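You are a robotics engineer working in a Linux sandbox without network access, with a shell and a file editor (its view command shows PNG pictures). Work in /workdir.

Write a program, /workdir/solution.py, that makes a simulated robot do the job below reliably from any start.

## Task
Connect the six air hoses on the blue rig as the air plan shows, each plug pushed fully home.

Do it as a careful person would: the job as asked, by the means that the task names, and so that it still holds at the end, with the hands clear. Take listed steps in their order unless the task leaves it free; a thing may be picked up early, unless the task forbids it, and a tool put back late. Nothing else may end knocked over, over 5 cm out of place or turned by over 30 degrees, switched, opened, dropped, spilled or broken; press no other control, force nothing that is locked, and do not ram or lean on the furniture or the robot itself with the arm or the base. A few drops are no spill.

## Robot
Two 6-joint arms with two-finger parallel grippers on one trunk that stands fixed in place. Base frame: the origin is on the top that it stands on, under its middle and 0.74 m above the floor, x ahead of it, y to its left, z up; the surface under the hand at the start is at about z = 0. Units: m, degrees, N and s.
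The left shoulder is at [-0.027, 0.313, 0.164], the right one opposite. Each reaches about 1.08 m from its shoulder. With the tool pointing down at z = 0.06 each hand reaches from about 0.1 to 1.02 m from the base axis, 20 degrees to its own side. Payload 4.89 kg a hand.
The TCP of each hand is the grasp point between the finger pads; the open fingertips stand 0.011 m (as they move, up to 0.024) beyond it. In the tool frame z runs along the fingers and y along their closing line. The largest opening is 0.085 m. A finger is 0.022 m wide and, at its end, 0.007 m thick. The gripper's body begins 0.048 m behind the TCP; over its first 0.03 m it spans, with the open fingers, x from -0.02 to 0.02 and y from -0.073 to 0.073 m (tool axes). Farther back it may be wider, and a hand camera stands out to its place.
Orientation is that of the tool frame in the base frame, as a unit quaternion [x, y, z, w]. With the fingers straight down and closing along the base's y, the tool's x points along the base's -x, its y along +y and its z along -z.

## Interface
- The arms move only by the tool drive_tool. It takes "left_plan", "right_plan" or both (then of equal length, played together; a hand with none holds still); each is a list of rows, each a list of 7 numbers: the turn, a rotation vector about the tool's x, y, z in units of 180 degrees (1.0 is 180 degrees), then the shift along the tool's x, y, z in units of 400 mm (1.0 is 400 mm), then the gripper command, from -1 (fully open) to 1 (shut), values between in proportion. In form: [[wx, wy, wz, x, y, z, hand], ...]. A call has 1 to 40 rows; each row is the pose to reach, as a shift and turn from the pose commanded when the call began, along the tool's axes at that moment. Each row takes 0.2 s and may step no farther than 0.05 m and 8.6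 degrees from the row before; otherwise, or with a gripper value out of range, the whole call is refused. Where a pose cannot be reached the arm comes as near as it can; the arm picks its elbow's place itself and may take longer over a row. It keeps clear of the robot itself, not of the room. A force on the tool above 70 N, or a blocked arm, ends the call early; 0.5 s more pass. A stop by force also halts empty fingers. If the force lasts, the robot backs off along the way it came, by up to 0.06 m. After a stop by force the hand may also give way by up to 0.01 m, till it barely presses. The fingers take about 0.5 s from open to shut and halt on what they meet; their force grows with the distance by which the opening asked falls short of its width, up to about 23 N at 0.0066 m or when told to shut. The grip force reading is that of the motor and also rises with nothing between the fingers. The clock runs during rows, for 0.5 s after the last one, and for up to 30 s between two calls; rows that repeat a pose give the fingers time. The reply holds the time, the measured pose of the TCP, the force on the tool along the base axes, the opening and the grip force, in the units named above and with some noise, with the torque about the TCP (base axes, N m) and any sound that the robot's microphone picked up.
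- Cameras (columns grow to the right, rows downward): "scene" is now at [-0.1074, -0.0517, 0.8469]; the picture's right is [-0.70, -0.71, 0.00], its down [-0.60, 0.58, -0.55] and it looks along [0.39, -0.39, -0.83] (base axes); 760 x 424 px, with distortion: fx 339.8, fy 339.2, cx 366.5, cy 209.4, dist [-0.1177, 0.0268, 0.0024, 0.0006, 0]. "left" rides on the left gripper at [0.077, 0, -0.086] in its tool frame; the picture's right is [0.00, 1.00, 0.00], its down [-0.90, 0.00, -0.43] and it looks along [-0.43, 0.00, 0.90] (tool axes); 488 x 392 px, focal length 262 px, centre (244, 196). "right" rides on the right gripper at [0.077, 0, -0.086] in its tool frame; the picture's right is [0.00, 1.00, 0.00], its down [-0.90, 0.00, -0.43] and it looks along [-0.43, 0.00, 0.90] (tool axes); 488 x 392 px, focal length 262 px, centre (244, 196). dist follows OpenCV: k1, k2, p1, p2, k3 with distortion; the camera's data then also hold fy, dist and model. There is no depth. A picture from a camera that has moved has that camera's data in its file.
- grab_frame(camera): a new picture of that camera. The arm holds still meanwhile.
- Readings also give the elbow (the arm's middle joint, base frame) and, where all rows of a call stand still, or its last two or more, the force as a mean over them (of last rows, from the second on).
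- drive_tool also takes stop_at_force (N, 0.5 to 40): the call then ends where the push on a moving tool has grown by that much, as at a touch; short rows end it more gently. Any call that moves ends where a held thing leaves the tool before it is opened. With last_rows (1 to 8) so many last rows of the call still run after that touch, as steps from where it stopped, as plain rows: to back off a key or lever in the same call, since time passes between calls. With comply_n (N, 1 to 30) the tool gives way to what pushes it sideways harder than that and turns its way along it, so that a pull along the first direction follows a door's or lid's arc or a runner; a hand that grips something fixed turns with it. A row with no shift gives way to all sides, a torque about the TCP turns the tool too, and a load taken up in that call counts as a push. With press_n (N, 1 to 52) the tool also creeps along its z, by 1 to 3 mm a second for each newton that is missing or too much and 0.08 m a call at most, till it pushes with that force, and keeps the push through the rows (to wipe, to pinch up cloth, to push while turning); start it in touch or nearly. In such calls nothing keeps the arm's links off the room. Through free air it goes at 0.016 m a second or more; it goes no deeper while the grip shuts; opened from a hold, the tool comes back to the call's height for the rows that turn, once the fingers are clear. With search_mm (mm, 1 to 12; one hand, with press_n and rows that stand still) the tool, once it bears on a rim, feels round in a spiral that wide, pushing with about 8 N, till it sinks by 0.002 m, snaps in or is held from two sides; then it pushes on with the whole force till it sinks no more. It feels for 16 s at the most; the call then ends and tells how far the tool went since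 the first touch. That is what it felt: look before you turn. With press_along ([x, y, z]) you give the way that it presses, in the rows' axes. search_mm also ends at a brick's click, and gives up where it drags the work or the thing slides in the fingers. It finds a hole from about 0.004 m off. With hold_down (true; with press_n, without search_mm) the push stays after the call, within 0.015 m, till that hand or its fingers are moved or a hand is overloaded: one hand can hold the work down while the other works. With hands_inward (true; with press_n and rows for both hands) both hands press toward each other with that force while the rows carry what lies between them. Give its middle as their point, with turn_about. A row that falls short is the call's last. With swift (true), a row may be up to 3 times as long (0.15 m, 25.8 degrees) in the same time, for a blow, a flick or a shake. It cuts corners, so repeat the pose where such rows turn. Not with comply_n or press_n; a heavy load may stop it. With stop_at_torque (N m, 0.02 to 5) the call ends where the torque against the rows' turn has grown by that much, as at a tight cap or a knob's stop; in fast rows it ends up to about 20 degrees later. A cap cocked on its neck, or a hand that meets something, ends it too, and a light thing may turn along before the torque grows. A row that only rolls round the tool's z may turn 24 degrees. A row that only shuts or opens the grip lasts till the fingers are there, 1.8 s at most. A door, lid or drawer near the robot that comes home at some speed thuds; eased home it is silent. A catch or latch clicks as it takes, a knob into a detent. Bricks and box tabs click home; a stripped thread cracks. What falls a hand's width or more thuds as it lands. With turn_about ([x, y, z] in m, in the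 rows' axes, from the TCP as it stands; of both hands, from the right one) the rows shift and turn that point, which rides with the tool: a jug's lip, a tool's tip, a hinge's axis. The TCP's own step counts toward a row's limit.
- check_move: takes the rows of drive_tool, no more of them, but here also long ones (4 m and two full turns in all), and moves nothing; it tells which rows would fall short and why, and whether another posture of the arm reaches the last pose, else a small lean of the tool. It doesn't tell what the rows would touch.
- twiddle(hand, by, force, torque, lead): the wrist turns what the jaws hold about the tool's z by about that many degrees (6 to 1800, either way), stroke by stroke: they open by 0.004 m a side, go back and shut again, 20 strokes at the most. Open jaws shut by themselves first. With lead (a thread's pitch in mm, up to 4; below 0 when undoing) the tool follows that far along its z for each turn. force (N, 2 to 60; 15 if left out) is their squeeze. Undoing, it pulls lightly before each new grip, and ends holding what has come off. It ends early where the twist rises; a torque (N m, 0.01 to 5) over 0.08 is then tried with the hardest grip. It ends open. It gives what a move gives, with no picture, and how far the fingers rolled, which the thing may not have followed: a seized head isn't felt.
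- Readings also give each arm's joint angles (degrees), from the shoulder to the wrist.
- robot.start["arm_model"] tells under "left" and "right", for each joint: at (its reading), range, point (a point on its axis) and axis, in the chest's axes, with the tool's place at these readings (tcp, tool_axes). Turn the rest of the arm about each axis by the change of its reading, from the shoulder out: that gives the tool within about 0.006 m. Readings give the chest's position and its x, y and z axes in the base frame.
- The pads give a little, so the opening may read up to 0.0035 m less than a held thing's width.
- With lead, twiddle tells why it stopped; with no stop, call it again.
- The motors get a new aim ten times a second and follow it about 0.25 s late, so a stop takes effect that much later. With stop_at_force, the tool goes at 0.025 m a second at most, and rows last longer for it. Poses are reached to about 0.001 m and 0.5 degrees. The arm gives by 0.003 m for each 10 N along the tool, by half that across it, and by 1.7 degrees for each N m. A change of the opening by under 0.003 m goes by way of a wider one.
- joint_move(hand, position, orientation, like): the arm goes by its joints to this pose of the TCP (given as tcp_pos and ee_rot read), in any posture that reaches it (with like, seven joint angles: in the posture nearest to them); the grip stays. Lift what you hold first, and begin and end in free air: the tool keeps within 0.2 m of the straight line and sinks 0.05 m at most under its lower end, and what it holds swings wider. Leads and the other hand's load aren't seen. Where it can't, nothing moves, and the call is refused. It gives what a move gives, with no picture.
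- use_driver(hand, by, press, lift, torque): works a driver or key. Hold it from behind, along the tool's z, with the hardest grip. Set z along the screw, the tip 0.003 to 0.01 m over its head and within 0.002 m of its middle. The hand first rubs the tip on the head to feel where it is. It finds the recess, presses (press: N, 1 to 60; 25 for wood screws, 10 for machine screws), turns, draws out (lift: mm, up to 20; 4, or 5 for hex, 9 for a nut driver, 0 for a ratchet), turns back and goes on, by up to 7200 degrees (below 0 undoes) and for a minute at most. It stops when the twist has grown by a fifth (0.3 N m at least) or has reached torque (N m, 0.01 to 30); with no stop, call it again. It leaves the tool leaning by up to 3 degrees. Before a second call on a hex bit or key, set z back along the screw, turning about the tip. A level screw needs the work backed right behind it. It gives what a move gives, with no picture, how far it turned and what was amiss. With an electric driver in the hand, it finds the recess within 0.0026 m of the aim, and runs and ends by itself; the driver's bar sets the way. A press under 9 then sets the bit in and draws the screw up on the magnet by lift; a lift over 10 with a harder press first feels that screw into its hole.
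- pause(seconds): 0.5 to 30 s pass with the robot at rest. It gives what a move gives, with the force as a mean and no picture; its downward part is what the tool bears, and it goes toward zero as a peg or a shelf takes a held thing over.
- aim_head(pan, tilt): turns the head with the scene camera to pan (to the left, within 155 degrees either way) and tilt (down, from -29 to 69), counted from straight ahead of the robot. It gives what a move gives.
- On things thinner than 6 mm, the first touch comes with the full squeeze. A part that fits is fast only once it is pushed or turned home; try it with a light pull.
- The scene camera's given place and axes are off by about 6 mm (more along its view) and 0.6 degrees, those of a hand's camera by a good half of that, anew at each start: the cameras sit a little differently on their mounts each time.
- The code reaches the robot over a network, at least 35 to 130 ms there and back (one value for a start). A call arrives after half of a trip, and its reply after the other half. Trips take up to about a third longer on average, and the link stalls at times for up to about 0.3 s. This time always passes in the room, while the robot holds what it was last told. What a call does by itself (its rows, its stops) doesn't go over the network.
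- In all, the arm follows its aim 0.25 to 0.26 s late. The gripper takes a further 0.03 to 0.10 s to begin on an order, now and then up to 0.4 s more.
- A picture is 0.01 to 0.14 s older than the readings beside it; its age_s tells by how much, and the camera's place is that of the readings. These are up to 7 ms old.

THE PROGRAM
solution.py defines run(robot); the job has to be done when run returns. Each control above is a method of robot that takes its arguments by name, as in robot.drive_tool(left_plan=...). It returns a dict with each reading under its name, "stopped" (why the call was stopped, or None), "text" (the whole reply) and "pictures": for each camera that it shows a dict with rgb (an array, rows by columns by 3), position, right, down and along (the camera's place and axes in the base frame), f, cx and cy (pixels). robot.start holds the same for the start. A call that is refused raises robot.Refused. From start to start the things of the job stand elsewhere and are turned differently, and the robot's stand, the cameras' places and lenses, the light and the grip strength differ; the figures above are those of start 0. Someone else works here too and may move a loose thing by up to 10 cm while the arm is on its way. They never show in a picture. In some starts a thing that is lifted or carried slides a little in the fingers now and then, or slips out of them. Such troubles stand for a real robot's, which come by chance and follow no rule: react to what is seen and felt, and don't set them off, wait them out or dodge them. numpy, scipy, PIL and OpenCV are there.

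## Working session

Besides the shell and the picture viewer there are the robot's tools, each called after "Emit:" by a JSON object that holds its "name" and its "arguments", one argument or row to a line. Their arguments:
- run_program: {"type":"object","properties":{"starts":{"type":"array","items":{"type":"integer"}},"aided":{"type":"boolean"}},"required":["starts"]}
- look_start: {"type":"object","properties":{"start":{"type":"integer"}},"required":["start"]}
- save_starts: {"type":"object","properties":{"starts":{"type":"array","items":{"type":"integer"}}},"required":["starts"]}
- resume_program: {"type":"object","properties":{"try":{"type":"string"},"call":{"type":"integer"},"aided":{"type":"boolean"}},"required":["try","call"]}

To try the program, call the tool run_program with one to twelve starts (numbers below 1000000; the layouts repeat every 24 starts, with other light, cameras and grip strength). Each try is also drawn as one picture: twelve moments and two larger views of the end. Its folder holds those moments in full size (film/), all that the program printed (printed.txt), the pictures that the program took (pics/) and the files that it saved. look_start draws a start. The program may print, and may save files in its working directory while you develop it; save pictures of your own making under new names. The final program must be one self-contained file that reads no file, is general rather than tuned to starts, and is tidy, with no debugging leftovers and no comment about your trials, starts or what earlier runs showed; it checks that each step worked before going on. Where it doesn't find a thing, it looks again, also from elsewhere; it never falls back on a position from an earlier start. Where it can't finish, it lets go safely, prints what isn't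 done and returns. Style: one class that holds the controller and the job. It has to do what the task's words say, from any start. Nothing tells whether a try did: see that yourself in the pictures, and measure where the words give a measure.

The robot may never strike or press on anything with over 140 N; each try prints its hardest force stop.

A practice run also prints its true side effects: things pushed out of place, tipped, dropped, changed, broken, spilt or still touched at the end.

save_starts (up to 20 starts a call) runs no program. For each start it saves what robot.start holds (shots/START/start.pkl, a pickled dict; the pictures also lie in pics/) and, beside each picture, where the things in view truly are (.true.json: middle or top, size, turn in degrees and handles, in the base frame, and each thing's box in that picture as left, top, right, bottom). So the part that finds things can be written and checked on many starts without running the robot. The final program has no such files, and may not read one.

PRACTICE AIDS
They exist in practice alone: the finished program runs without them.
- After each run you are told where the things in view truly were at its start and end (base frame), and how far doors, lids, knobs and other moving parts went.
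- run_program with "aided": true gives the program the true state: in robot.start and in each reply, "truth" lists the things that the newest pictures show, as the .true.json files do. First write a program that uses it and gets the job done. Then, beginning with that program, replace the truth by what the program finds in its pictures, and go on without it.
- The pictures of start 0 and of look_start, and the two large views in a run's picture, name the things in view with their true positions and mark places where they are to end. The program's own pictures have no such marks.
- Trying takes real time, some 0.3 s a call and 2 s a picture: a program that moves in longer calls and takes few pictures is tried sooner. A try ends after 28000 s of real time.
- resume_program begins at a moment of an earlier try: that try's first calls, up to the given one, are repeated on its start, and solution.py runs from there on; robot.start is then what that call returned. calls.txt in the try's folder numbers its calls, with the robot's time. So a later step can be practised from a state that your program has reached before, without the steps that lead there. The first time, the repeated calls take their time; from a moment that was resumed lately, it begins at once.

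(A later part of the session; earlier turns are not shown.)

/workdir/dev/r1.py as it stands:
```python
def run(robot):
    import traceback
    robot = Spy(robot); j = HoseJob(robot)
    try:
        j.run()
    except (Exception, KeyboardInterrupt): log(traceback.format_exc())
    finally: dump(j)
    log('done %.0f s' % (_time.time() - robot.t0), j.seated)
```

```bash
cd /workdir; ls; wc -l src/*.py dev/hook.py dev/r1.py; cat b.sh; cat src/a_head.py
```

```text
b.sh
dev
lg.sh
pics
runs
shots
sm.sh
solution.py
src
start0
tmp
   340 src/a_head.py
   448 src/b_motion.py
   203 src/c_plugs.py
   358 src/d_plan.py
   468 src/e_job.py
   123 dev/hook.py
     8 dev/r1.py
  1948 total
cd /workdir; cat src/*.py dev/hook.py dev/${1:-r1}.py > solution.py; python3 -m pyflakes solution.py 2>/dev/null | head; python3 -c "import ast;ast.parse(open('solution.py').read())"
"""Connects six air hoses on the blue rig as the air plan shows."""
import re
from functools import lru_cache
from itertools import permutations, product
from types import SimpleNamespace

import cv2
import numpy as np
from scipy.interpolate import make_interp_spline
from scipy.ndimage import maximum_filter1d, minimum_filter1d
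from scipy.optimize import least_squares
from scipy.spatial.transform import Rotation

HANDS = ("left", "right")
OTHER = {"left": "right", "right": "left"}
UP = np.array([0.0, 0.0, 1.0])
LEVEL = np.array([1.0, 1.0, 0.0])

# The right arm; the left one is its mirror image.
MIRROR = np.array([1.0, -1.0, 1.0])
SHOULDER = np.array([0.06, -0.42, 0.164])
JOINT_LOW = np.radians([-165, -90, 16, -60, 18, -168])
JOINT_HIGH = np.radians([165, 107, 160, 267, 162, 168])
JOINT_WEIGHT = np.array([1.6, 1.6, 1.2, 0.8, 0.6, 0.4])
FULL_GAP = 0.085
CAMERA_AT = np.array([0.077, 0.0, -0.086])
CAMERA_TILT = np.radians(25.5)

# The air plan: the valve and the port of each hose, in the order that leaves the hand the most room.
PLAN = {"orange": ("5", "BLOW"), "yellow": ("4", "GATE SHUT"), "red": ("6", "GATE OPEN"),
        "green": ("3", "KNOCK"), "blue": ("1", "LIFT DOWN"), "black": ("2", "LIFT UP")}

# The rig, from the middle of its plate: ports, and blocks as x, x, y, y, top.
PORTS = {
    "1": (0.069, 0.110, 0.070), "2": (0.069, 0.066, 0.070), "3": (0.069, 0.022, 0.070),
    "4": (0.069, -0.022, 0.070), "5": (0.069, -0.066, 0.070), "6": (0.069, -0.110, 0.070),
    "KNOCK": (-0.012, 0.070, 0.054), "BLOW": (-0.012, -0.064, 0.054),
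    "LIFT UP": (-0.089, 0.099, 0.044), "LIFT DOWN": (-0.089, 0.045, 0.044),
    "GATE OPEN": (-0.089, -0.037, 0.044), "GATE SHUT": (-0.089, -0.091, 0.044),
}
PLATE = (-0.130, 0.130, -0.140, 0.140, 0.006)
SOLENOIDS = (0.087, 0.108, -0.126, 0.126, 0.056)
BLOCKS = [
    (0.036, 0.087, -0.128, 0.128, 0.070),
    (-0.043, 0.003, 0.044, 0.093, 0.054), (-0.043, 0.003, -0.089, -0.040, 0.054),
    (-0.119, -0.074, 0.021, 0.121, 0.044), (-0.119, -0.074, -0.115, -0.015, 0.044),
]
RIG_BOXES = [PLATE, SOLENOIDS] + BLOCKS

# Hue in degrees and saturation, against the white of the rig's blocks.
TINTS = {"blue": (221, 0.60), "green": (135, 0.52), "yellow": (46, 0.72), "orange": (23.5, 0.76), "red": (0.5, 0.68),
         "brass": (40.5, 0.68)}
# What must not show beside a plug. Shadows are black too, but less so than a black plug.
BESIDE = {colour: "blackest" if colour == "black" else colour for colour in PLAN}
# A plug's parts from its shoulder toward its tip: start, end, radius.
STEM, SLEEVE, CONE, STUB = (0, 0.030, 0.00375), (-0.024, 0, 0.007), (-0.032, -0.024, 0.0047), (-0.045, -0.032, 0.003)
HOSE_LENGTH = 0.31
# What the fingers may grip, and how: the tool's lean from square to it in degrees, and 1 with the camera toward the tip.
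WIDTHS = {"sleeve": 0.014, "stem": 0.0075, "hose": 0.006}
GRIPS = {"sleeve": [(10, -1), (20, -1), (30, -1), (40, -1), (0, 1), (25, 1), (40, 1), (48, 1), (55, 1), (62, 1)],
         "stem": [(-25, 1), (0, 1), (20, 1), (-25, -1), (0, -1), (20, -1)],
         "hose": [(0, 1), (25, 1), (25, -1), (48, 1)]}
GRASP_GAP = 0.026
LEAD_IN = 0.075
RELEASE = 0.025
# Heights of a plug over its port on its way in, and the sides from which the hand may come.
DESCENT = np.array([0.10, 0.07, 0.04, 0.001])
AZIMUTHS = np.arange(0, 360, 10)
# What it costs to pass a hose from hand to hand once more.
PASSING = 0.9

# The robot's mast as spheres: x, y, z, radius.
MAST = np.vstack([[(0, 0, 0.0, 0.06), (0, 0, 0.05, 0.055), (-0.02, 0, 0.105, 0.04), (0.03, 0, 0.107, 0.036),
                   (0.068, 0, 0.107, 0.036)], np.linspace((0.005, 0, 0.1, 0.031), (-0.16, 0, 0.92, 0.031), 24)])


def unit(v):
    v = np.asarray(v, float)
    return v / np.maximum(np.linalg.norm(v, axis=-1, keepdims=True), 1e-12)


def cross(a, b):
    a, b = np.asarray(a), np.asarray(b)
    return a[..., [1, 2, 0]] * b[..., [2, 0, 1]] - a[..., [2, 0, 1]] * b[..., [1, 2, 0]]


def heading(degrees):
    """Level unit vectors at these azimuths."""
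    a = np.radians(degrees)
    return np.stack([np.cos(a), np.sin(a), np.zeros_like(a)], -1)


def frame(z, x):
    """Rotation matrices with this z axis and an x axis as near to the given one as can be."""
    z, x = np.broadcast_arrays(unit(z), np.asarray(x, float))
    x = unit(x - z * (x * z).sum(-1, keepdims=True))
    return np.stack([x, cross(z, x), z], -1)


def distances(points, others):
    """The distance of each point from each of a list of others."""
    flat = np.reshape(points, (-1, others.shape[1]))
    left = np.column_stack([-2 * others, np.ones(len(others)), np.einsum("ij,ij->i", others, others)])
    right = np.column_stack([flat, np.einsum("ij,ij->i", flat, flat), np.ones(len(flat))])
    squared = left.astype(np.float32) @ right.astype(np.float32).T
    return np.sqrt(np.abs(squared, out=squared), out=squared).T.reshape(np.shape(points)[:-1] + (len(others),))


def off_spheres(points, spheres):
    """The distance of each point from the nearest of these spheres, given as rows of x, y, z, radius."""
    gaps = distances(points, spheres[:, :3])
    gaps -= spheres[:, 3].astype(np.float32)
    return gaps.min(-1, initial=1.0)


def box_distance(points, box):
    """Signed distance from a box that stands on the ground, given as x, x, y, y, top."""
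    x, y, z = points[..., 0], points[..., 1], points[..., 2]
    dx, dy, dz = np.maximum(box[0] - x, x - box[1]), np.maximum(box[2] - y, y - box[3]), z - box[4]
    outside = np.sqrt(np.maximum(dx, 0) ** 2 + np.maximum(dy, 0) ** 2 + np.maximum(dz, 0) ** 2)
    return outside + np.minimum(np.maximum(np.maximum(dx, dy), dz), 0)


def box_range(eye, sight, boxes):
    """How far these lines of sight go before they meet one of the boxes; 2 m at most."""
    nearest = np.full(sight.shape[:-1], 2.0)
    for x0, x1, y0, y1, top in boxes:
        low, high = [(np.array(corner) - eye) / (sight + 1e-9) for corner in ((x0, y0, -0.01), (x1, y1, top))]
        enter, leave = np.minimum(low, high).max(-1), np.maximum(low, high).min(-1)
        nearest = np.where((0 < enter) & (enter < leave), np.minimum(nearest, enter), nearest)
    return nearest


def link_axes(q):
    """The right arm's directions: up, shoulder axis, upper arm, forearm, wrist link, tool z, x and y."""
    pan, lift, elbow, bend, swing, roll = [q[..., i, None] for i in range(6)]
    out = heading(np.degrees(pan[..., 0]))
    normal = cross(UP, out)
    upper = out * np.sin(lift) + UP * np.cos(lift)
    fore = out * np.sin(lift + elbow) + UP * np.cos(lift + elbow)
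    wrist = out * np.cos(lift + elbow - bend) - UP * np.sin(lift + elbow - bend)
    z = normal * np.cos(swing) + cross(normal, wrist) * np.sin(swing)
    x = -wrist * np.cos(roll) - cross(z, wrist) * np.sin(roll)
    return np.stack([0 * out + UP, normal, upper, fore, wrist, z, x, cross(z, x)], -2)


def forward(hand, q):
    axes = link_axes(np.asarray(q, float))
    mirror = MIRROR if hand == "left" else 1.0
    p = SHOULDER + np.array([0, 0.134, 0.425, 0.392, 0.1, 0.242, 0, 0]) @ axes
    return p * mirror, frame(axes[..., 5, :] * mirror, axes[..., 6, :] * mirror)


def inverse(hand, p, rot):
    """Joint angles for tool poses, in the elbow-up posture; not a number where out of reach."""
    mirror = MIRROR if hand == "left" else 1.0
    x, z = rot[..., 0] * mirror, rot[..., 2] * mirror
    w = p * mirror - 0.242 * z - SHOULDER
    with np.errstate(invalid="ignore", divide="ignore"):
        pan = np.arctan2(w[..., 1], w[..., 0]) - np.arcsin(0.134 / np.hypot(w[..., 0], w[..., 1]))
        out = heading(np.degrees(pan))
        normal = cross(UP, out)
        wrist = unit(cross(z, normal))
        v = w - 0.1 * wrist
        reach, rise = (v * out).sum(-1), v[..., 2]
        elbow = np.arccos((reach ** 2 + rise ** 2 - 0.425 ** 2 - 0.392 ** 2) / (2 * 0.425 * 0.392))
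        lift = np.arctan2(reach, rise) - np.arctan2(0.392 * np.sin(elbow), 0.425 + 0.392 * np.cos(elbow))
        bend = (lift + elbow - np.arctan2(-wrist[..., 2], (wrist * out).sum(-1)) + 1.33) % (2 * np.pi) - 1.33
        roll = np.arctan2(-(x * cross(z, wrist)).sum(-1), -(x * wrist).sum(-1))
        swing = np.arccos((z * normal).sum(-1))
        return np.stack([wrap(pan), lift, elbow, bend, swing, roll], -1)


def finger_reach(gap):
    """How far the fingertips stand beyond the TCP at this opening."""
    return np.sqrt(0.0575 ** 2 - (0.037 - (0.0854 - gap) / 2) ** 2) - 0.033


@lru_cache(maxsize=None)
def arm_model(gap):
    """The arm as spheres: part (base, upper arm, forearm, wrist, hand, finger), weights of link_axes, radius."""
    def chain(part, start, end, radius, count):
        return [[part, *c, *[0] * (8 - len(c)), radius] for c in np.linspace(start, end, count)]

    wrist = [0, 0.134, 0.425, 0.392, 0.1]
    tip, half = finger_reach(gap), gap / 2
    hand = [(4, 0, 0, -0.115, 0.040), (4, 0, 0, -0.092, 0.038), (4, 0.083, 0, -0.099, 0.022),
            (4, 0.055, 0, -0.117, 0.014)]
    for s in (-1, 1):
        hand += [(4, 0, s * 0.047, -0.072, 0.020), (4, 0, s * (0.034 + 0.5 * half), tip - 0.068, 0.015),
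                 (4, 0, s * (0.006 + 0.6 * half), tip - 0.062, 0.018), (4, 0, s * (0.017 + half), tip - 0.047, 0.015)]
        for x in (-0.007, 0.007):
            hand += [(5, x, s * (0.008 + half), tip - 0.028, 0.008), (5, x, s * (0.005 + half), tip - 0.015, 0.005),
                     (5, x, s * (0.004 + half), tip - 0.004, 0.004)]
    table = np.array(
        chain(0, [-0.13], [0.02], 0.062, 4)
        + chain(1, [0, 0.05], [0, 0.155], 0.062, 3) + chain(1, [0, 0.138, 0.05], [0, 0.138, 0.375], 0.052, 7)
        + chain(2, [0, 0.02, 0.425], [0, 0.155, 0.425], 0.062, 3)
        + chain(2, [0, 0.007, 0.425, 0.06], [0, 0.007, 0.425, 0.35], 0.042, 7)
        + chain(3, [0, -0.013, 0.425, 0.392], [0, 0.095, 0.425, 0.392], 0.043, 3)
        + chain(3, wrist[:4] + [-0.015], wrist[:4] + [0.06], 0.043, 3)
        + chain(3, wrist + [-0.02], wrist + [0.10], 0.042, 4)
        + [[part, *wrist, 0.242 + z, x, y, radius] for part, x, y, z, radius in hand])
    return table[:, 0], table[:, 1:9], table[:, 9]


def arm_spheres(hand, q, gap):
    part, weights, radius = arm_model(gap)
    return part, (SHOULDER + weights @ link_axes(q)) * (MIRROR if hand == "left" else 1.0), radius


def arms_apart(hand, q, gap, other, other_gap):
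    """How much farther than need be the two arms are from each other, for rows of joint angles of both."""
    spheres = []
    for part, centres, radius in (arm_spheres(hand, q, gap), arm_spheres(OTHER[hand], other, other_gap)):
        spheres.append((centres.astype(np.float32), np.float32(radius + np.interp(part, (3, 4, 5), (0.025, 0.008, 0.002)))))
    (a, a_radius), (b, b_radius) = spheres
    squared = (a * a).sum(-1)[..., None] + (b * b).sum(-1)[..., None, :] - 2 * a @ np.swapaxes(b, -1, -2)
    return ((np.sqrt(np.abs(squared)) - b_radius).min(-1) - a_radius).min(-1)


def project(view, points):
    c = (np.asarray(points, float) - view.pos) @ view.rot.T
    depth = np.maximum(c[..., 2], 1e-3)
    x, y = c[..., 0] / depth, c[..., 1] / depth
    if view.dist.any():
        k1, k2, p1, p2, k3 = view.dist
        r2 = np.minimum(x * x + y * y, 2.5)
        k = 1 + r2 * (k1 + r2 * (k2 + r2 * k3))
        x, y = x * k + 2 * p1 * x * y + p2 * (r2 + 2 * x * x), y * k + p1 * (r2 + 2 * y * y) + 2 * p2 * x * y
    return np.stack([view.lens[0, 0] * x + view.lens[0, 2], view.lens[1, 1] * y + view.lens[1, 2]], -1)


def rays(view, pixels):
    flat = cv2.undistortPoints(np.asarray(pixels, float).reshape(-1, 1, 2), view.lens, view.dist)[:, 0]
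    return unit(np.column_stack([flat, np.ones(len(flat))]) @ view.rot).reshape(np.shape(pixels)[:-1] + (3,))


def sample(image, pixels):
    """The image's values at these pixel positions; zero outside it."""
    flat = np.clip(pixels, -9, 9999).astype(np.float32).reshape(-1, 2)
    grid = np.concatenate([flat, np.zeros((-len(flat) % 1024, 2), np.float32)]).reshape(-1, 1024, 2)
    out = cv2.remap(image, grid, None, cv2.INTER_LINEAR).reshape((-1,) + image.shape[2:])
    return out[:len(flat)].reshape(pixels.shape[:-1] + image.shape[2:])


def visible(view, points):
    """From 0 to 1, whether a picture shows these points, unhidden by the robot and the rig."""
    pixels = project(view, points)
    behind = np.linalg.norm(points - view.pos, axis=-1) - sample(view.range, pixels)
    return sample(view.clear, pixels) * ramp(behind, 0.015, 0.005)


def ramp(value, low, high):
    return np.clip((value - low) / (high - low), 0, 1)


def plug_frame(azimuth, pitch=0.0, roll=0.0):
    """Axes of a plug, with z toward its tip, from angles in degrees; it points down at pitch 0."""
    level, pitch = heading(azimuth), np.radians(pitch)[..., None]
    axes = frame(level * np.sin(pitch) - UP * np.cos(pitch), level * np.cos(pitch) + UP * np.sin(pitch))
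    return axes @ frame(UP, heading(roll))


def grip_pose(part, lean, face, depth):
    """The tool's place and axes in the plug's frame, with the fingers ending this far beyond its axis."""
    s, c = np.sin(np.radians(lean)), np.cos(np.radians(lean))
    z = np.array([-c, 0, s])
    place = {"sleeve": -0.004 - 0.011 * c, "stem": 0.018 + 0.012 * max(s, 0), "hose": -0.036 - 0.011 * c}[part]
    fingertip = np.array([0.011 * abs(s) - depth, 0, place])
    return fingertip - finger_reach(WIDTHS[part]) * z, frame(z, face * np.array([s, 0, c]))


def usual_hold(hand, colour, part, way):
    """A hold on this part of a plug, for planning ahead."""
    at, axes = grip_pose(part, *way, 0.007)
    return SimpleNamespace(hand=hand, plug=plug_at(colour, UP, -UP), at=at, axes=axes)


def twin_port(port):
    """The port that the air plan joins to this one."""
    return next(pair[pair[0] == port] for pair in PLAN.values() if port in pair)


def plug_at(colour, shoulder, along, score=1.0, doubt=0.02, tail=HOSE_LENGTH):
    """A plug, how far off its place may be, and the length of hose behind it."""
    return SimpleNamespace(colour=colour, shoulder=shoulder, along=along, middle=shoulder - 0.012 * along, score=score,
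                           doubt=doubt, tail=tail)


def hanging_from(shoulder, along, tail):
    """About where the shoulder of the far plug hangs from a held one."""
    return shoulder - along * (0.085, 0.085, 0.12) - 0.72 * tail * UP


def laid_flat(shoulder, along, tolerance):
    """A plug's pose, set flat on the table if it nearly is."""
    if abs(shoulder[2] + along[2] * SLEEVE[0] / 2 - SLEEVE[2]) > tolerance or abs(along[2]) > 0.055:
        return shoulder, along
    return np.r_[shoulder[:2], SLEEVE[2]], unit(along * LEVEL)


def hose_curve(start, start_along, end, end_along, length=HOSE_LENGTH):
    """The curve of a hose between two plugs, given by their shoulders and directions."""
    start, end = start + CONE[0] * start_along, end + CONE[0] * end_along
    t = np.linspace(0, 1, 31)[:, None]
    pull = np.linspace(0.02, 0.25, 47)[:, None, None]
    curves = ((1 - t) ** 3 * start + 3 * t * (1 - t) ** 2 * (start - pull * start_along)
              + 3 * t ** 2 * (1 - t) * (end - pull * end_along) + t ** 3 * end)
    return curves[np.abs(np.linalg.norm(np.diff(curves, axis=1), axis=-1).sum(-1) - length).argmin()]


def hose_strain(first, second):
    """For two plugs given as shoulder and axes: the length of hose that they need, and its twist in radians."""
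    chord = second[0] - first[0] + CONE[0] * (second[1][..., 2] - first[1][..., 2])
    length, way, marks = np.linalg.norm(chord, axis=-1), unit(chord), []
    for tangent, mark in ((-first[1][..., 2], first[1][..., 0]), (second[1][..., 2], second[1][..., 0])):
        cosine = np.clip((tangent * way).sum(-1), -0.9999, 1)
        length = length + 0.04 * (np.arccos(cosine) - np.sqrt(1 - cosine ** 2)) + 0.25 * ramp(cosine, -0.7, -1)
        marks.append(mark - ((mark * way).sum(-1) / (1 + cosine))[..., None] * (tangent + way))
    return length, np.arctan2((cross(*marks) * way).sum(-1), (marks[0] * marks[1]).sum(-1))


def wrap(angle):
    return (angle + np.pi) % (2 * np.pi) - np.pi


def remembered(method):
    """Keeps what a planning method returns for the same ports and holds, till the plans are cleared."""
    def recall(self, *args):
        key = method, *[(arg.hand, arg.plug.colour, arg.plug.tail, arg.at.tobytes(), arg.axes.tobytes())
                        if isinstance(arg, SimpleNamespace) else arg for arg in args]
        if key not in self.plans:
            self.plans[key] = method(self, *args)
        return self.plans[key]
    return recall


class Failed(Exception):
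    """A step did not work."""
```

```bash
cd /workdir; cat src/b_motion.py
```

```text
class HoseJob:
    def __init__(self, robot):
        self.robot, self.state = robot, robot.start
        self.aim = {hand: self.pose(hand) for hand in HANDS}
        self.gap = {hand: FULL_GAP for hand in HANDS}
        self.mount = {camera: np.zeros(6) for camera in HANDS + ("scene",)}
        self.white = {camera: np.ones(3, np.float32) for camera in HANDS + ("scene",)}
        self.rig = None
        self.rig_fit = {}
        self.refused = {hand: [] for hand in HANDS}
        self.parking = {}
        self.seated = {}
        self.hoses = {}
        self.loose = {}
        self.lying = {}
        self.held = {}
        self.fitter = None
        self.twist = 0.0
        self.missed = []
        self.mistaken = []
        self.blocked = []
        self.plans = {}
        self.failures = dict.fromkeys(PLAN, 0)
        self.overview = []
        self.working = None
        self.rng = np.random.default_rng(0)

    # ------------------------------------------------------------------ the room

    def pose(self, hand):
        return np.array(self.state[hand + "_tcp_pos"]), Rotation.from_quat(self.state[hand + "_ee_rot"]).as_matrix()

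    def joints(self, hand):
        return inverse(hand, *self.aim[hand])

    def port(self, name, hand=None):
        """Where a port is, as measured with this hand's camera."""
        if hand not in self.rig_fit:
            return self.rig + PORTS[name]
        fit = self.rig_fit[hand]
        return fit[:3] + Rotation.from_rotvec(fit[3:]).apply(PORTS[name])

    def opening(self, hand):
        return max(self.gap[hand], WIDTHS["sleeve"])

    def body(self, hand):
        """An arm as it stands, as rows of x, y, z, radius."""
        _, centres, radius = arm_spheres(hand, self.joints(hand), self.opening(hand))
        return np.column_stack([centres, radius])

    def feet(self):
        """The feet of the mast and the arms, as rows of x, y, z, radius."""
        return np.vstack([MAST[:2]] + [self.body(hand)[:1] * [1, 1, 0, 1.5] for hand in HANDS])

    def seated_plugs(self, hand):
        """The plugs that are home, as rows of x, y, z, radius."""
        return np.reshape([(*self.port(name, hand) + UP * z, radius) for name in self.seated
                           for z, radius in ((0.007, 0.0075), (0.017, 0.0075), (0.028, 0.0055))], (-1, 4))

    def hose_points(self, but=None):
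        """The room that the hoses off the table and their free plugs may take up, as rows of x, y, z, radius."""
        sway = np.sin(np.linspace(0, np.pi, 31))
        hoses = [np.column_stack([hose, 0.003 + sway * (0.015 if self.connected(colour) else 0.04)])
                 for colour, hose in self.hoses.items() if colour != but]
        return np.vstack([MAST[:0]] + hoses + [(*plug.middle, plug.doubt) for colour, plug in self.loose.items() if colour != but])

    def off_rig(self, points):
        return np.min([box_distance(points - self.rig, box) for box in RIG_BOXES], 0)

    def off_card(self, points):
        x, y, z = np.moveaxis(points - self.rig, -1, 0)
        return 0.91 * box_distance(np.stack([x - 0.45 * z, y, z], -1), (0.128, 1.0, -0.33, 0.33, 0.27))

    def margins(self, hand, q, gap=None, room=0.0, other=None, but=None):
        """The arm's free distance from each kind of obstacle, in columns.

        With room, further columns ask for that much more, also from the hoses but one.
        The other arm is taken as it stands unless its joint angles are given.
        """
        flat, gap = np.reshape(q, (-1, 6)), gap or self.opening(hand)
        other = self.joints(OTHER[hand]) if other is None else other
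        out = np.full((len(flat), 16), -1.0)
        valid = np.flatnonzero(np.all((flat >= JOINT_LOW) & (flat <= JOINT_HIGH), -1))
        for rows in np.array_split(valid, len(valid) // 400 + 1) if len(valid) else []:
            part, p, r = arm_spheres(hand, flat[rows], gap)
            rel, moving, outer, links = p - self.rig, part > 0, part > 2, r + np.where(part < 4, 0.012, 0.0)
            squares, inner = np.einsum("...i,...i", p, p), part < 3
            own = squares[:, None, outer] + squares[:, inner, None] - 2 * p[:, inner] @ p[:, outer].transpose(0, 2, 1)
            own = np.sqrt(np.abs(own)) - r[inner, None]
            refused = np.reshape(self.refused[hand] + [np.full(6, 9.0)], (-1, 6))
            arm = arms_apart(hand, flat[rows], gap, other[rows] if other.ndim > 1 else other, self.opening(OTHER[hand]))
            table, rig, mast, *rest, hoses = [m.min(-1) for m in (
                (p[..., 2] - links - 0.025 * (part < 4))[:, outer],
                self.off_rig(p[:, outer]) - links[outer],
                off_spheres(p, MAST) - r - np.where(part < 4, 0.03, 0.012),
                (np.minimum(0.366 - rel[..., 0], rel[..., 1] + 0.516) - r)[:, moving],
                (box_distance(rel, (-1.5, -0.495, -0.6, -0.12, 0.92)) - r)[:, moving],
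                (self.off_card(p) - links)[:, moving],
                own[:, part[inner] < 2].min(1) - r[outer] - 0.035,
                (own[:, part[inner] == 2].min(1) - r[outer] - 0.025)[:, part[outer] > 3],
                0.2 * distances(flat[rows] * JOINT_WEIGHT, refused * JOINT_WEIGHT) - 0.025,
                off_spheres(p[:, outer], self.seated_plugs(hand)) - links[outer],
                off_spheres(p[:, outer], self.hose_points(but) if room else MAST[:0]) - r[outer])]
            out[rows] = np.column_stack([table, rig, mast, arm, *rest, table - room, rig - room, mast - room / 3,
                                         arm - room / 2, hoses - room])
        return out.reshape(np.shape(q)[:-1] + (16,))

    def clearance(self, hand, q, **options):
        return self.margins(hand, q, **options).min(-1)

    # ------------------------------------------------------------------ moving

    def route(self, start, goal, scale, margins, turns=600):
        """Fine steps from start to goal with no margin below zero, by a tree from each end; None if none is found.

        A margin that is below zero at an end may be as low near that end.
        """
        ends = np.array([start, goal]) * scale
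        slack = np.minimum(margins(ends / scale) - 0.002, 0)
        if slack.min() < -0.5:
            return None

        def edge(a, b):
            return np.linspace(a, b, int(np.abs(b - a).max() / 0.035) + 2)

        def free(steps):
            near = ramp(np.abs(steps[:, None] - ends).max(-1), 0.8, 0.25)
            return (margins(steps / scale) >= (near[..., None] * slack).min(1)).all(-1)

        path = list(ends) if free(edge(*ends)).all() else None
        trees = [[[ends[0]]], [[ends[1]]]]
        for turn in range(0 if path else turns):
            tree, far_tree = trees[turn % 2], trees[1 - turn % 2]
            target = ends[0] + (ends[1] - ends[0]) * self.rng.random() + self.rng.normal(size=len(start)) * (0.2 + turn / 300)
            branch = min(tree, key=lambda nodes: np.linalg.norm(nodes[-1] - target))
            steps = edge(branch[-1], target)[:30]
            last = np.argmin(np.append(free(steps), False)) - 2
            if last < 1:
                continue
            tree.append(branch + [steps[last]])
            far = min(far_tree, key=lambda nodes: np.linalg.norm(nodes[-1] - steps[last]))
            if free(edge(steps[last], far[-1])).all():
                path = (tree[-1] + far[::-1])[::-1 if turn % 2 else 1]
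                for _ in range(40):
                    s, t = np.sort(self.rng.uniform(0, len(path) - 1, 2))
                    a, b = [path[int(u)] + u % 1 * (path[int(u) + 1] - path[int(u)]) for u in (s, t)]
                    if int(s) < int(t) and free(edge(a, b)).all():
                        path = path[:int(s) + 1] + [a, b] + path[int(t) + 1:]
                break
        return path and np.concatenate([edge(a, b)[1:] for a, b in zip(path, path[1:])]) / scale

    def drive(self, poses, **options):
        """Sends rows of tool poses for one hand or both as one call. Returns whether the call ran to its end."""
        plans = {}
        for hand, (points, rots) in poses.items():
            p0, r0 = self.aim[hand]
            grip = np.full(len(points), np.clip(1 - 2 * self.gap[hand] / FULL_GAP, -1, 1))
            turns = Rotation.from_matrix(r0.T @ rots).as_rotvec() / np.pi
            plans[hand + "_plan"] = np.column_stack([turns, (points - p0) @ r0 / 0.4, grip]).tolist()
        self.state = self.robot.drive_tool(**plans, **options)
        short = dict(re.findall(r"(left|right) hand out of reach.*?row (\d+)", self.state["text"]))
        whole = not short and not self.state["stopped"]
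        for hand, (points, rots) in poses.items():
            if hand in short:
                row = min(int(short[hand]), len(points) - 1)
                self.refused[hand].append(np.nan_to_num(inverse(hand, points[row], rots[row])))
            self.aim[hand] = (points[-1], rots[-1]) if whole and "press_n" not in options else self.pose(hand)
        return whole

    def follow(self, steps, speed=1.0, but=None):
        """Drives one hand or both through fine steps of joint angles; by feel where hoses but one are near."""
        steps = {hand: np.vstack([self.joints(hand), q]) for hand, q in steps.items()}
        spans = 1e-9
        for hand, q in steps.items():
            points, rots = forward(hand, q)
            turns = Rotation.from_matrix(rots[:-1].transpose(0, 2, 1) @ rots[1:]).magnitude()
            spans = np.maximum(spans, np.maximum(np.linalg.norm(np.diff(points, axis=0), axis=1) / 0.04, turns / 0.14))
        marks = np.append(0, np.cumsum(spans / speed))
        at = np.append(np.linspace(0, marks[-1], int(marks[-1]) + 2)[1:], marks[-1])
        rows = {hand: make_interp_spline(marks, q, 1)(at) for hand, q in steps.items()}
        near = np.any([self.margins(hand, q, room=0.03, but=but)[:, -1] < 0 for hand, q in rows.items()], 0)
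        near = minimum_filter1d(maximum_filter1d(near, 7, mode="nearest"), 5, mode="nearest")
        cuts = np.r_[0, np.flatnonzero(np.diff(near)) + 1, len(at)]
        return all(self.drive({hand: forward(hand, q[k:min(k + 40, end)]) for hand, q in rows.items()},
                              **({"stop_at_force": 10} if near[k] else {}))
                   for start, end in zip(cuts, cuts[1:]) for k in range(start, end, 40))

    def way_out(self, hand, q, room):
        """Steps that draw the hand back along its fingers till it has this much room, as far as that helps."""
        p, rot = forward(hand, q)
        steps = inverse(hand, p - np.arange(0, 0.13, 0.01)[:, None] * rot[:, 2], rot[None])
        margins = self.margins(hand, steps, room=room)
        useful = (margins[:-1].min(-1) < 0) & (margins[1:] > np.minimum(margins[:-1] - 0.001, 0.002)).all(-1)
        useful &= np.abs(np.diff(steps, axis=0)).max(-1) < 0.3
        return np.vstack([q, steps[1:np.argmin(np.append(useful, False)) + 1]])

    def go(self, hand, goal, room=0.03):
        """Takes the empty hand to these joint angles on a path that keeps clear of everything."""
        for _ in range(4):
            leave, arrive = self.way_out(hand, self.joints(hand), room), self.way_out(hand, goal, room)[::-1]
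            routes = (self.route(leave[-1], arrive[0], JOINT_WEIGHT, lambda q: self.margins(hand, q, room=room * share), turns)
                      for share, turns in ((1, 200), (0.5, 300), (0.1, 600)))
            steps = next((steps for steps in routes if steps is not None), None)
            if steps is None:
                break
            if self.follow({hand: np.vstack([leave, steps, arrive])}):
                return
            if self.state["stopped"]:
                self.withdraw(hand)
        raise Failed("no free way for the %s arm" % hand)

    def open_lengths(self, hand, points):
        """For rows of places that begin where the hand is: its joint angles, and how many places it can go through."""
        q = inverse(hand, points, self.aim[hand][1][None])
        flat = q.reshape(-1, 6)
        steps = {name: flat if name == hand else np.tile(self.joints(name), (len(flat), 1)) for name in self.held}
        margins = (self.carry_margins(steps, 0) if hand in self.held else self.margins(hand, flat)).reshape(q.shape[:-1] + (-1,))
        free = (margins > np.minimum(margins[..., :1, :], 0) - 0.002).all(-1)
        free &= np.abs(np.diff(q, axis=-2, prepend=q[..., :1, :])).max(-1) < 0.25
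        return q, np.maximum(np.cumprod(free, -1).sum(-1), 1)

    def shift(self, hand, way, **options):
        """Moves a hand straight by this much, or as far as it can go."""
        points = self.aim[hand][0] + np.linspace(0, 1, int(np.linalg.norm(way) / 0.005) + 2)[:, None] * way
        return self.line(hand, points[self.open_lengths(hand, points)[1] - 1], step=0.01, **options)

    def give_way(self, hand):
        """Yields to what pulls on a hand. Returns the side of the hand, seen along its fingers, on which that acts."""
        z = self.aim[hand][1][:, 2]
        force, torque = (np.array(self.state[hand + name]) for name in ("_contact_force", "_wrist_torque"))
        if np.linalg.norm(force) < 2:
            return np.zeros(3)
        self.shift(hand, 0.02 * unit(force))
        side = cross(force, torque + 0.09 * cross(z, force)) / (force @ force) - 0.03 * unit(force)
        return unit(side - z * (side @ z))

    def withdraw(self, hand):
        """Takes a hand out from among the hoses; where one holds it, the hand steps aside and tries again."""
        t, tried = np.linspace(0, 1, 13)[:, None], []
        for _ in range(10):
            caught = self.give_way(hand) if self.state["stopped"] else np.zeros(3)
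            p, rot = self.aim[hand]
            asides = np.vstack([np.zeros(3), heading(np.arange(0, 360, 45)) @ rot.T]).repeat(3, 0)
            outs = np.tile(unit([-rot[:, 2], UP - rot[:, 2], UP]), (9, 1))
            ways = np.array([0.05 * aside * ramp(t, 0, 0.33) + 0.13 * out * ramp(t, 0.33 * aside.any(), 1)
                             for aside, out in zip(asides, outs)])
            q, lengths = self.open_lengths(hand, p + ways)
            own = self.held[hand].plug.colour if hand in self.held else None
            brushing = self.brushing(hand, np.nan_to_num(q)[..., None, :], self.arches(own)) + np.zeros(q.shape[:2])
            cost = np.where(np.arange(13) < lengths[:, None], brushing, 3).mean(-1) + 0.15 * asides.any(-1) + asides @ caught
            cost += 0.05 * outs @ rot[:, 2] + sum(ramp(np.abs(ways - way).max((1, 2)), 0.07, 0) for way in tried)
            k = cost.argmin()
            tried.append(ways[k])
            if self.drive({hand: (p + ways[k, :lengths[k]], np.tile(rot, (lengths[k], 1, 1)))}, stop_at_force=8):
                return

    def line(self, hand, p=None, rot=None, gap=None, step=0.03, hold=1, **options):
        """A straight move, or with no pose a change of the opening alone."""
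        p0, r0 = self.aim[hand]
        p, rot = p0 if p is None else p, r0 if rot is None else rot
        if gap is not None:
            self.gap[hand] = gap
        turn = Rotation.from_matrix(r0.T @ rot).as_rotvec()
        count = max(1, int(np.ceil(max(np.linalg.norm(p - p0) / step, np.linalg.norm(turn) / np.radians(6)))))
        t = np.minimum(np.arange(1, count + hold + 1) / count, 1)[:, None]
        return self.drive({hand: (p0 + t * (p - p0), r0 @ Rotation.from_rotvec(t * turn).as_matrix())}, **options)

    def choose_parking(self):
        """For each arm, a raised posture out of the other one's way."""
        q = np.radians([[pan, lift, elbow, lift + elbow + tilt, swing, 0] for pan in range(-120, 31, 10)
                        for lift, elbow in ((-10, 60), (0, 40), (-20, 60)) for tilt in (0, 45) for swing in (90, 130)])
        for hand in HANDS:
            lane = np.linspace(self.body(OTHER[hand])[0, :3], self.rig, 8) * LEVEL + UP * 0.45
            part, centres, radius = arm_spheres(hand, q, FULL_GAP)
            away = (distances(centres, lane).min(-1) - radius)[:, part > 2].min(-1)
            merit = np.minimum(away, 0.42) + 5 * np.minimum(self.clearance(hand, q, other=self.parking.get(OTHER[hand])), 0.025)
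            self.parking[hand] = q[np.argmax(merit - 0.01 * np.abs(q - np.radians([0, -10, 60, 50, 90, 0])).sum(-1))]

    def park(self, hand):
        try:
            if np.abs(self.parking[hand] - self.joints(hand)).max() > 0.05:
                self.go(hand, self.parking[hand])
        except Failed as trouble:
            print("%s; it stays where it is" % trouble)

    # ------------------------------------------------------------------ looking

    def view_of(self, camera, picture):
        u, _, vt = np.linalg.svd(np.array([picture["right"], picture["down"], picture["along"]], float))
        lens = np.array([[picture["f"], 0, picture["cx"] - 0.5], [0, picture.get("fy", picture["f"]), picture["cy"] - 0.5],
                         [0, 0, 1]])
        view = SimpleNamespace(camera=camera, rgb=picture["rgb"], given=(np.array(picture["position"], float), u @ vt),
                               lens=lens, dist=np.array(picture.get("dist", np.zeros(5)), float), maps={})
        self.place(view, self.mount[camera])
        spheres = np.vstack([self.body(hand) for hand in HANDS] + [MAST])
        offset, radius = spheres[:, :3] - view.pos, spheres[:, 3] * 1.15 + 0.001
        distance = np.linalg.norm(offset, axis=1)
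        outside = distance > radius + (0.1 if camera == "scene" else 0.012)
        height, width = view.rgb.shape[:2]
        pixels = np.stack(np.meshgrid(np.arange(1.5, width, 4), np.arange(1.5, height, 4)), -1)
        sight = rays(view, pixels)
        hidden = (sight @ offset[outside].T > np.sqrt(distance[outside] ** 2 - radius[outside] ** 2)).any(-1)
        view.clear = cv2.resize(1 - hidden.astype(np.float32), (width, height))
        if self.rig is not None:
            view.range = cv2.resize(box_range(view.pos - self.rig, sight, RIG_BOXES).astype(np.float32), (width, height))
        return view

    @staticmethod
    def place(view, mount):
        pos, rot = view.given
        view.pos, view.rot = pos + mount[:3] @ rot, Rotation.from_rotvec(mount[3:]).as_matrix() @ rot

    def look(self, camera):
        return self.view_of(camera, self.robot.grab_frame(camera=camera)["pictures"][camera])

    def look_at(self, hand, targets, ranges, elevations, cost=None, room=0.03):
        """Takes a picture of some points from a free vantage: near, unhidden and low in cost(way back, camera axes)."""
        targets = np.atleast_2d(targets)
        azimuth, elevation, roll, distance = np.reshape(
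            np.meshgrid(np.arange(0, 360, 20), np.radians(elevations), np.arange(0, 360, 45), ranges), (4, -1))
        back = heading(azimuth) * np.cos(elevation)[:, None] + UP * np.sin(elevation)[:, None]
        eye = targets.mean(0) + back * distance[:, None]
        axes = frame(-back, heading(azimuth + 90)) @ frame(UP, heading(roll))
        rot = axes @ Rotation.from_rotvec([0, CAMERA_TILT - (0.17 if self.gap[hand] < 0.05 else 0.04), 0]).as_matrix()
        q = inverse(hand, eye - rot @ CAMERA_AT, rot)
        total = 0.2 * np.abs((q - self.joints(hand)) * JOINT_WEIGHT).max(-1) + 4 * (distance - ranges[0])
        total = total + (cost(back, axes) if cost else 0)
        total[~np.all((q >= JOINT_LOW) & (q <= JOINT_HIGH), -1)] = np.inf
        order = np.argsort(total)[:np.isfinite(total).sum()]
        fixed = np.vstack([self.body(OTHER[hand]), MAST, self.seated_plugs(hand)])
        for k in range(0, len(order), 400):
            free = order[k:k + 400][self.clearance(hand, q[order[k:k + 400]], room=room) > 0.004]
            if len(free) == 0:
                continue
            part, own, radius = arm_spheres(hand, q[free], self.opening(hand))
            centres = np.concatenate([own, np.tile(fixed[:, :3], (len(free), 1, 1))], 1) - eye[free, None]
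            radius, length = np.append(radius, fixed[:, 3]), np.linalg.norm(centres, axis=-1)[:, None]
            sight = targets - eye[free, None]
            along = unit(sight) @ centres.transpose(0, 2, 1)
            hidden = ((along > 0.03) & (length ** 2 - along ** 2 < (1.2 * radius) ** 2)).any(-1)
            local = sight @ axes[free]
            hidden |= (np.abs(local[..., :2]) > local[..., 2:] * (0.55, 0.8)).any(-1)
            hidden |= box_range(eye[free, None] - self.rig, unit(sight), BLOCKS) < np.linalg.norm(sight, axis=-1) - 0.005
            goals, total = q[free], total[free] + 6 * hidden.mean(-1)
            for _ in range(3):
                try:
                    self.go(hand, goals[total.argmin()], room)
                    return self.look(hand)
                except Failed:
                    total += 5 * ramp(np.abs((goals - goals[total.argmin()]) * JOINT_WEIGHT).max(-1), 1.5, 0)
            break
        return None

    # ------------------------------------------------------------------ the rig

    def find_rig(self):
        """Finds the blue plate with its white blocks; the head looks round if the first pictures don't show it."""
        x, y = np.mgrid[-0.2:0.95:0.005, -1.1:1.1:0.005]
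        grid = np.stack([*np.mgrid[-32:33, -34:35] * 0.005, np.full((65, 69), -1.0)], -1)
        plate = (box_distance(grid, PLATE) < -0.002) & np.all([box_distance(grid, b) > 0.004 for b in RIG_BOXES[1:]], 0)
        layers = [(PLATE[4], plate - 0.7 * (box_distance(grid, PLATE) > 0.003))]
        layers += [(block[4], -1.0 * (box_distance(grid, block) < -0.003)) for block in BLOCKS]
        views = [self.view_of(camera, picture) for camera, picture in self.state["pictures"].items()]
        score = np.zeros(x.shape)
        for pan in (0, -50, 50, None):
            for view in views:
                rgb = cv2.GaussianBlur(view.rgb.astype(np.float32), (0, 0), 0.7) + 6
                blue = ramp(np.log(rgb[..., 2] / rgb[..., 0]), 0.2, 0.5) * view.clear
                for z, kernel in layers:
                    seen = sample(blue, project(view, np.stack([x, y, 0 * x + z], -1)))
                    score += cv2.filter2D(seen, -1, kernel / plate.sum(), borderType=cv2.BORDER_CONSTANT)
            if score.max() > 0.22:
                self.rig = np.array([x.flat[score.argmax()], y.flat[score.argmax()], 0.0])
                return
            if pan is not None:
                self.state = self.robot.aim_head(pan=pan, tilt=55)
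                views = [self.look("scene")]
        raise Failed("the rig was not found")

    def port_scores(self, view, reach):
        """For each port, how well a blue ring fits at each half millimetre round its expected place."""
        rgb = view.rgb.astype(np.float32) + 8
        blue = np.log(rgb[..., 2] / rgb[..., 0])
        radius = np.hypot(*np.mgrid[-24:25, -24:25]) * 0.0005
        ring = ((radius > 0.0046) & (radius < 0.0078)) - 0.4 * ((radius >= 0.0078) & (radius < 0.0098))
        ring = cv2.GaussianBlur(ring.astype(np.float32), (0, 0), 1.2)
        n = 24 + round(reach / 0.0005)
        grid = np.stack([*np.mgrid[-n:n + 1, -n:n + 1] * 0.0005, np.zeros((2 * n + 1, 2 * n + 1))], -1)
        return {name: cv2.matchTemplate(sample(blue, project(view, self.port(name, view.camera) + grid)), ring,
                                        cv2.TM_CCOEFF_NORMED) for name in PORTS}

    def spot_ports(self, view, reach):
        """The pixel positions of the ports that a picture shows clearly."""
        found = {}
        for name, score in self.port_scores(view, reach).items():
            i, j = np.unravel_index(score.argmax(), score.shape)
            if score[i, j] > 0.8 and 0 < min(i, j) and max(i, j) < len(score) - 1:
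                shift = [k - len(score) // 2 + 0.5 * (a - c) / (a - 2 * b + c)
                         for k, (a, b, c) in ((i, score[i - 1:i + 2, j]), (j, score[i, j - 1:j + 2]))]
                found[name] = project(view, self.port(name, view.camera) + np.append(shift, 0) * 0.0005)
        return found

    def calibrate(self, hand):
        """Measures the rig's pose and the seat of this hand's camera from pictures of the ports."""
        views = []

        def novelty(back, axes):
            likeness = [(axes[..., 0] @ -v.rot[1]) * 0.5 + 2 * back @ -v.rot[2] for v in views]
            return np.max(likeness, 0) if views else -2 * back[:, 2]

        def errors(x):
            self.rig_fit[hand] = x[:6]
            out = [x[2:3] / 0.01, x[3:5] / 0.01, x[6:9] / 0.03, x[9:] / 0.05]
            for view, found in zip(views, spots):
                self.place(view, x[6:])
                out += [project(view, self.port(name, hand)) - pixel for name, pixel in found.items()]
            return np.concatenate(out)

        x = np.r_[self.rig, np.zeros(9)]
        for _ in range(7):
            view = self.look_at(hand, [self.port(name) for name in PORTS], (0.3, 0.37), (50, 65, 85), novelty, 0.06)
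            if view is None:
                break
            if not views:
                total = sum(cv2.dilate(s, np.ones((5, 5))) for s in self.port_scores(view, 0.035).values())
                x[:2] += (np.array(np.unravel_index(total.argmax(), total.shape)) - len(total) // 2) * 0.0005
                self.rig_fit[hand] = x[:6]
            views.append(view)
            spots = [self.spot_ports(v, 0.012) for v in views]
            x = least_squares(errors, x, loss="soft_l1", f_scale=0.3, x_scale="jac").x
            spread = np.median(np.abs(errors(x)))
            self.rig, self.mount[hand] = np.append(x[:2], 0), x[6:]
            if sum(len(found) >= 6 for found in spots) >= 4 and spread < 0.4:
                self.balance(hand, views)
                return views
        self.rig_fit.pop(hand, None)
        self.mount[hand] = np.zeros(6)
        return []

    def balance(self, camera, views):
        """Takes the camera's white from the tops of the blocks."""
        spots = np.array([self.port(name, camera) + (0.003, side, 0) for name in PORTS for side in (-0.014, 0.014)])
        seen = np.vstack([sample(view.rgb * (view.clear[..., None] > 0.9), project(view, spots)) for view in views])
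        seen = seen[(seen.max(1) < 245) & (seen.min(1) > 30)].astype(np.float32)
        if len(seen):
            self.white[camera] = np.median(seen / seen[:, 1:2], 0)
```

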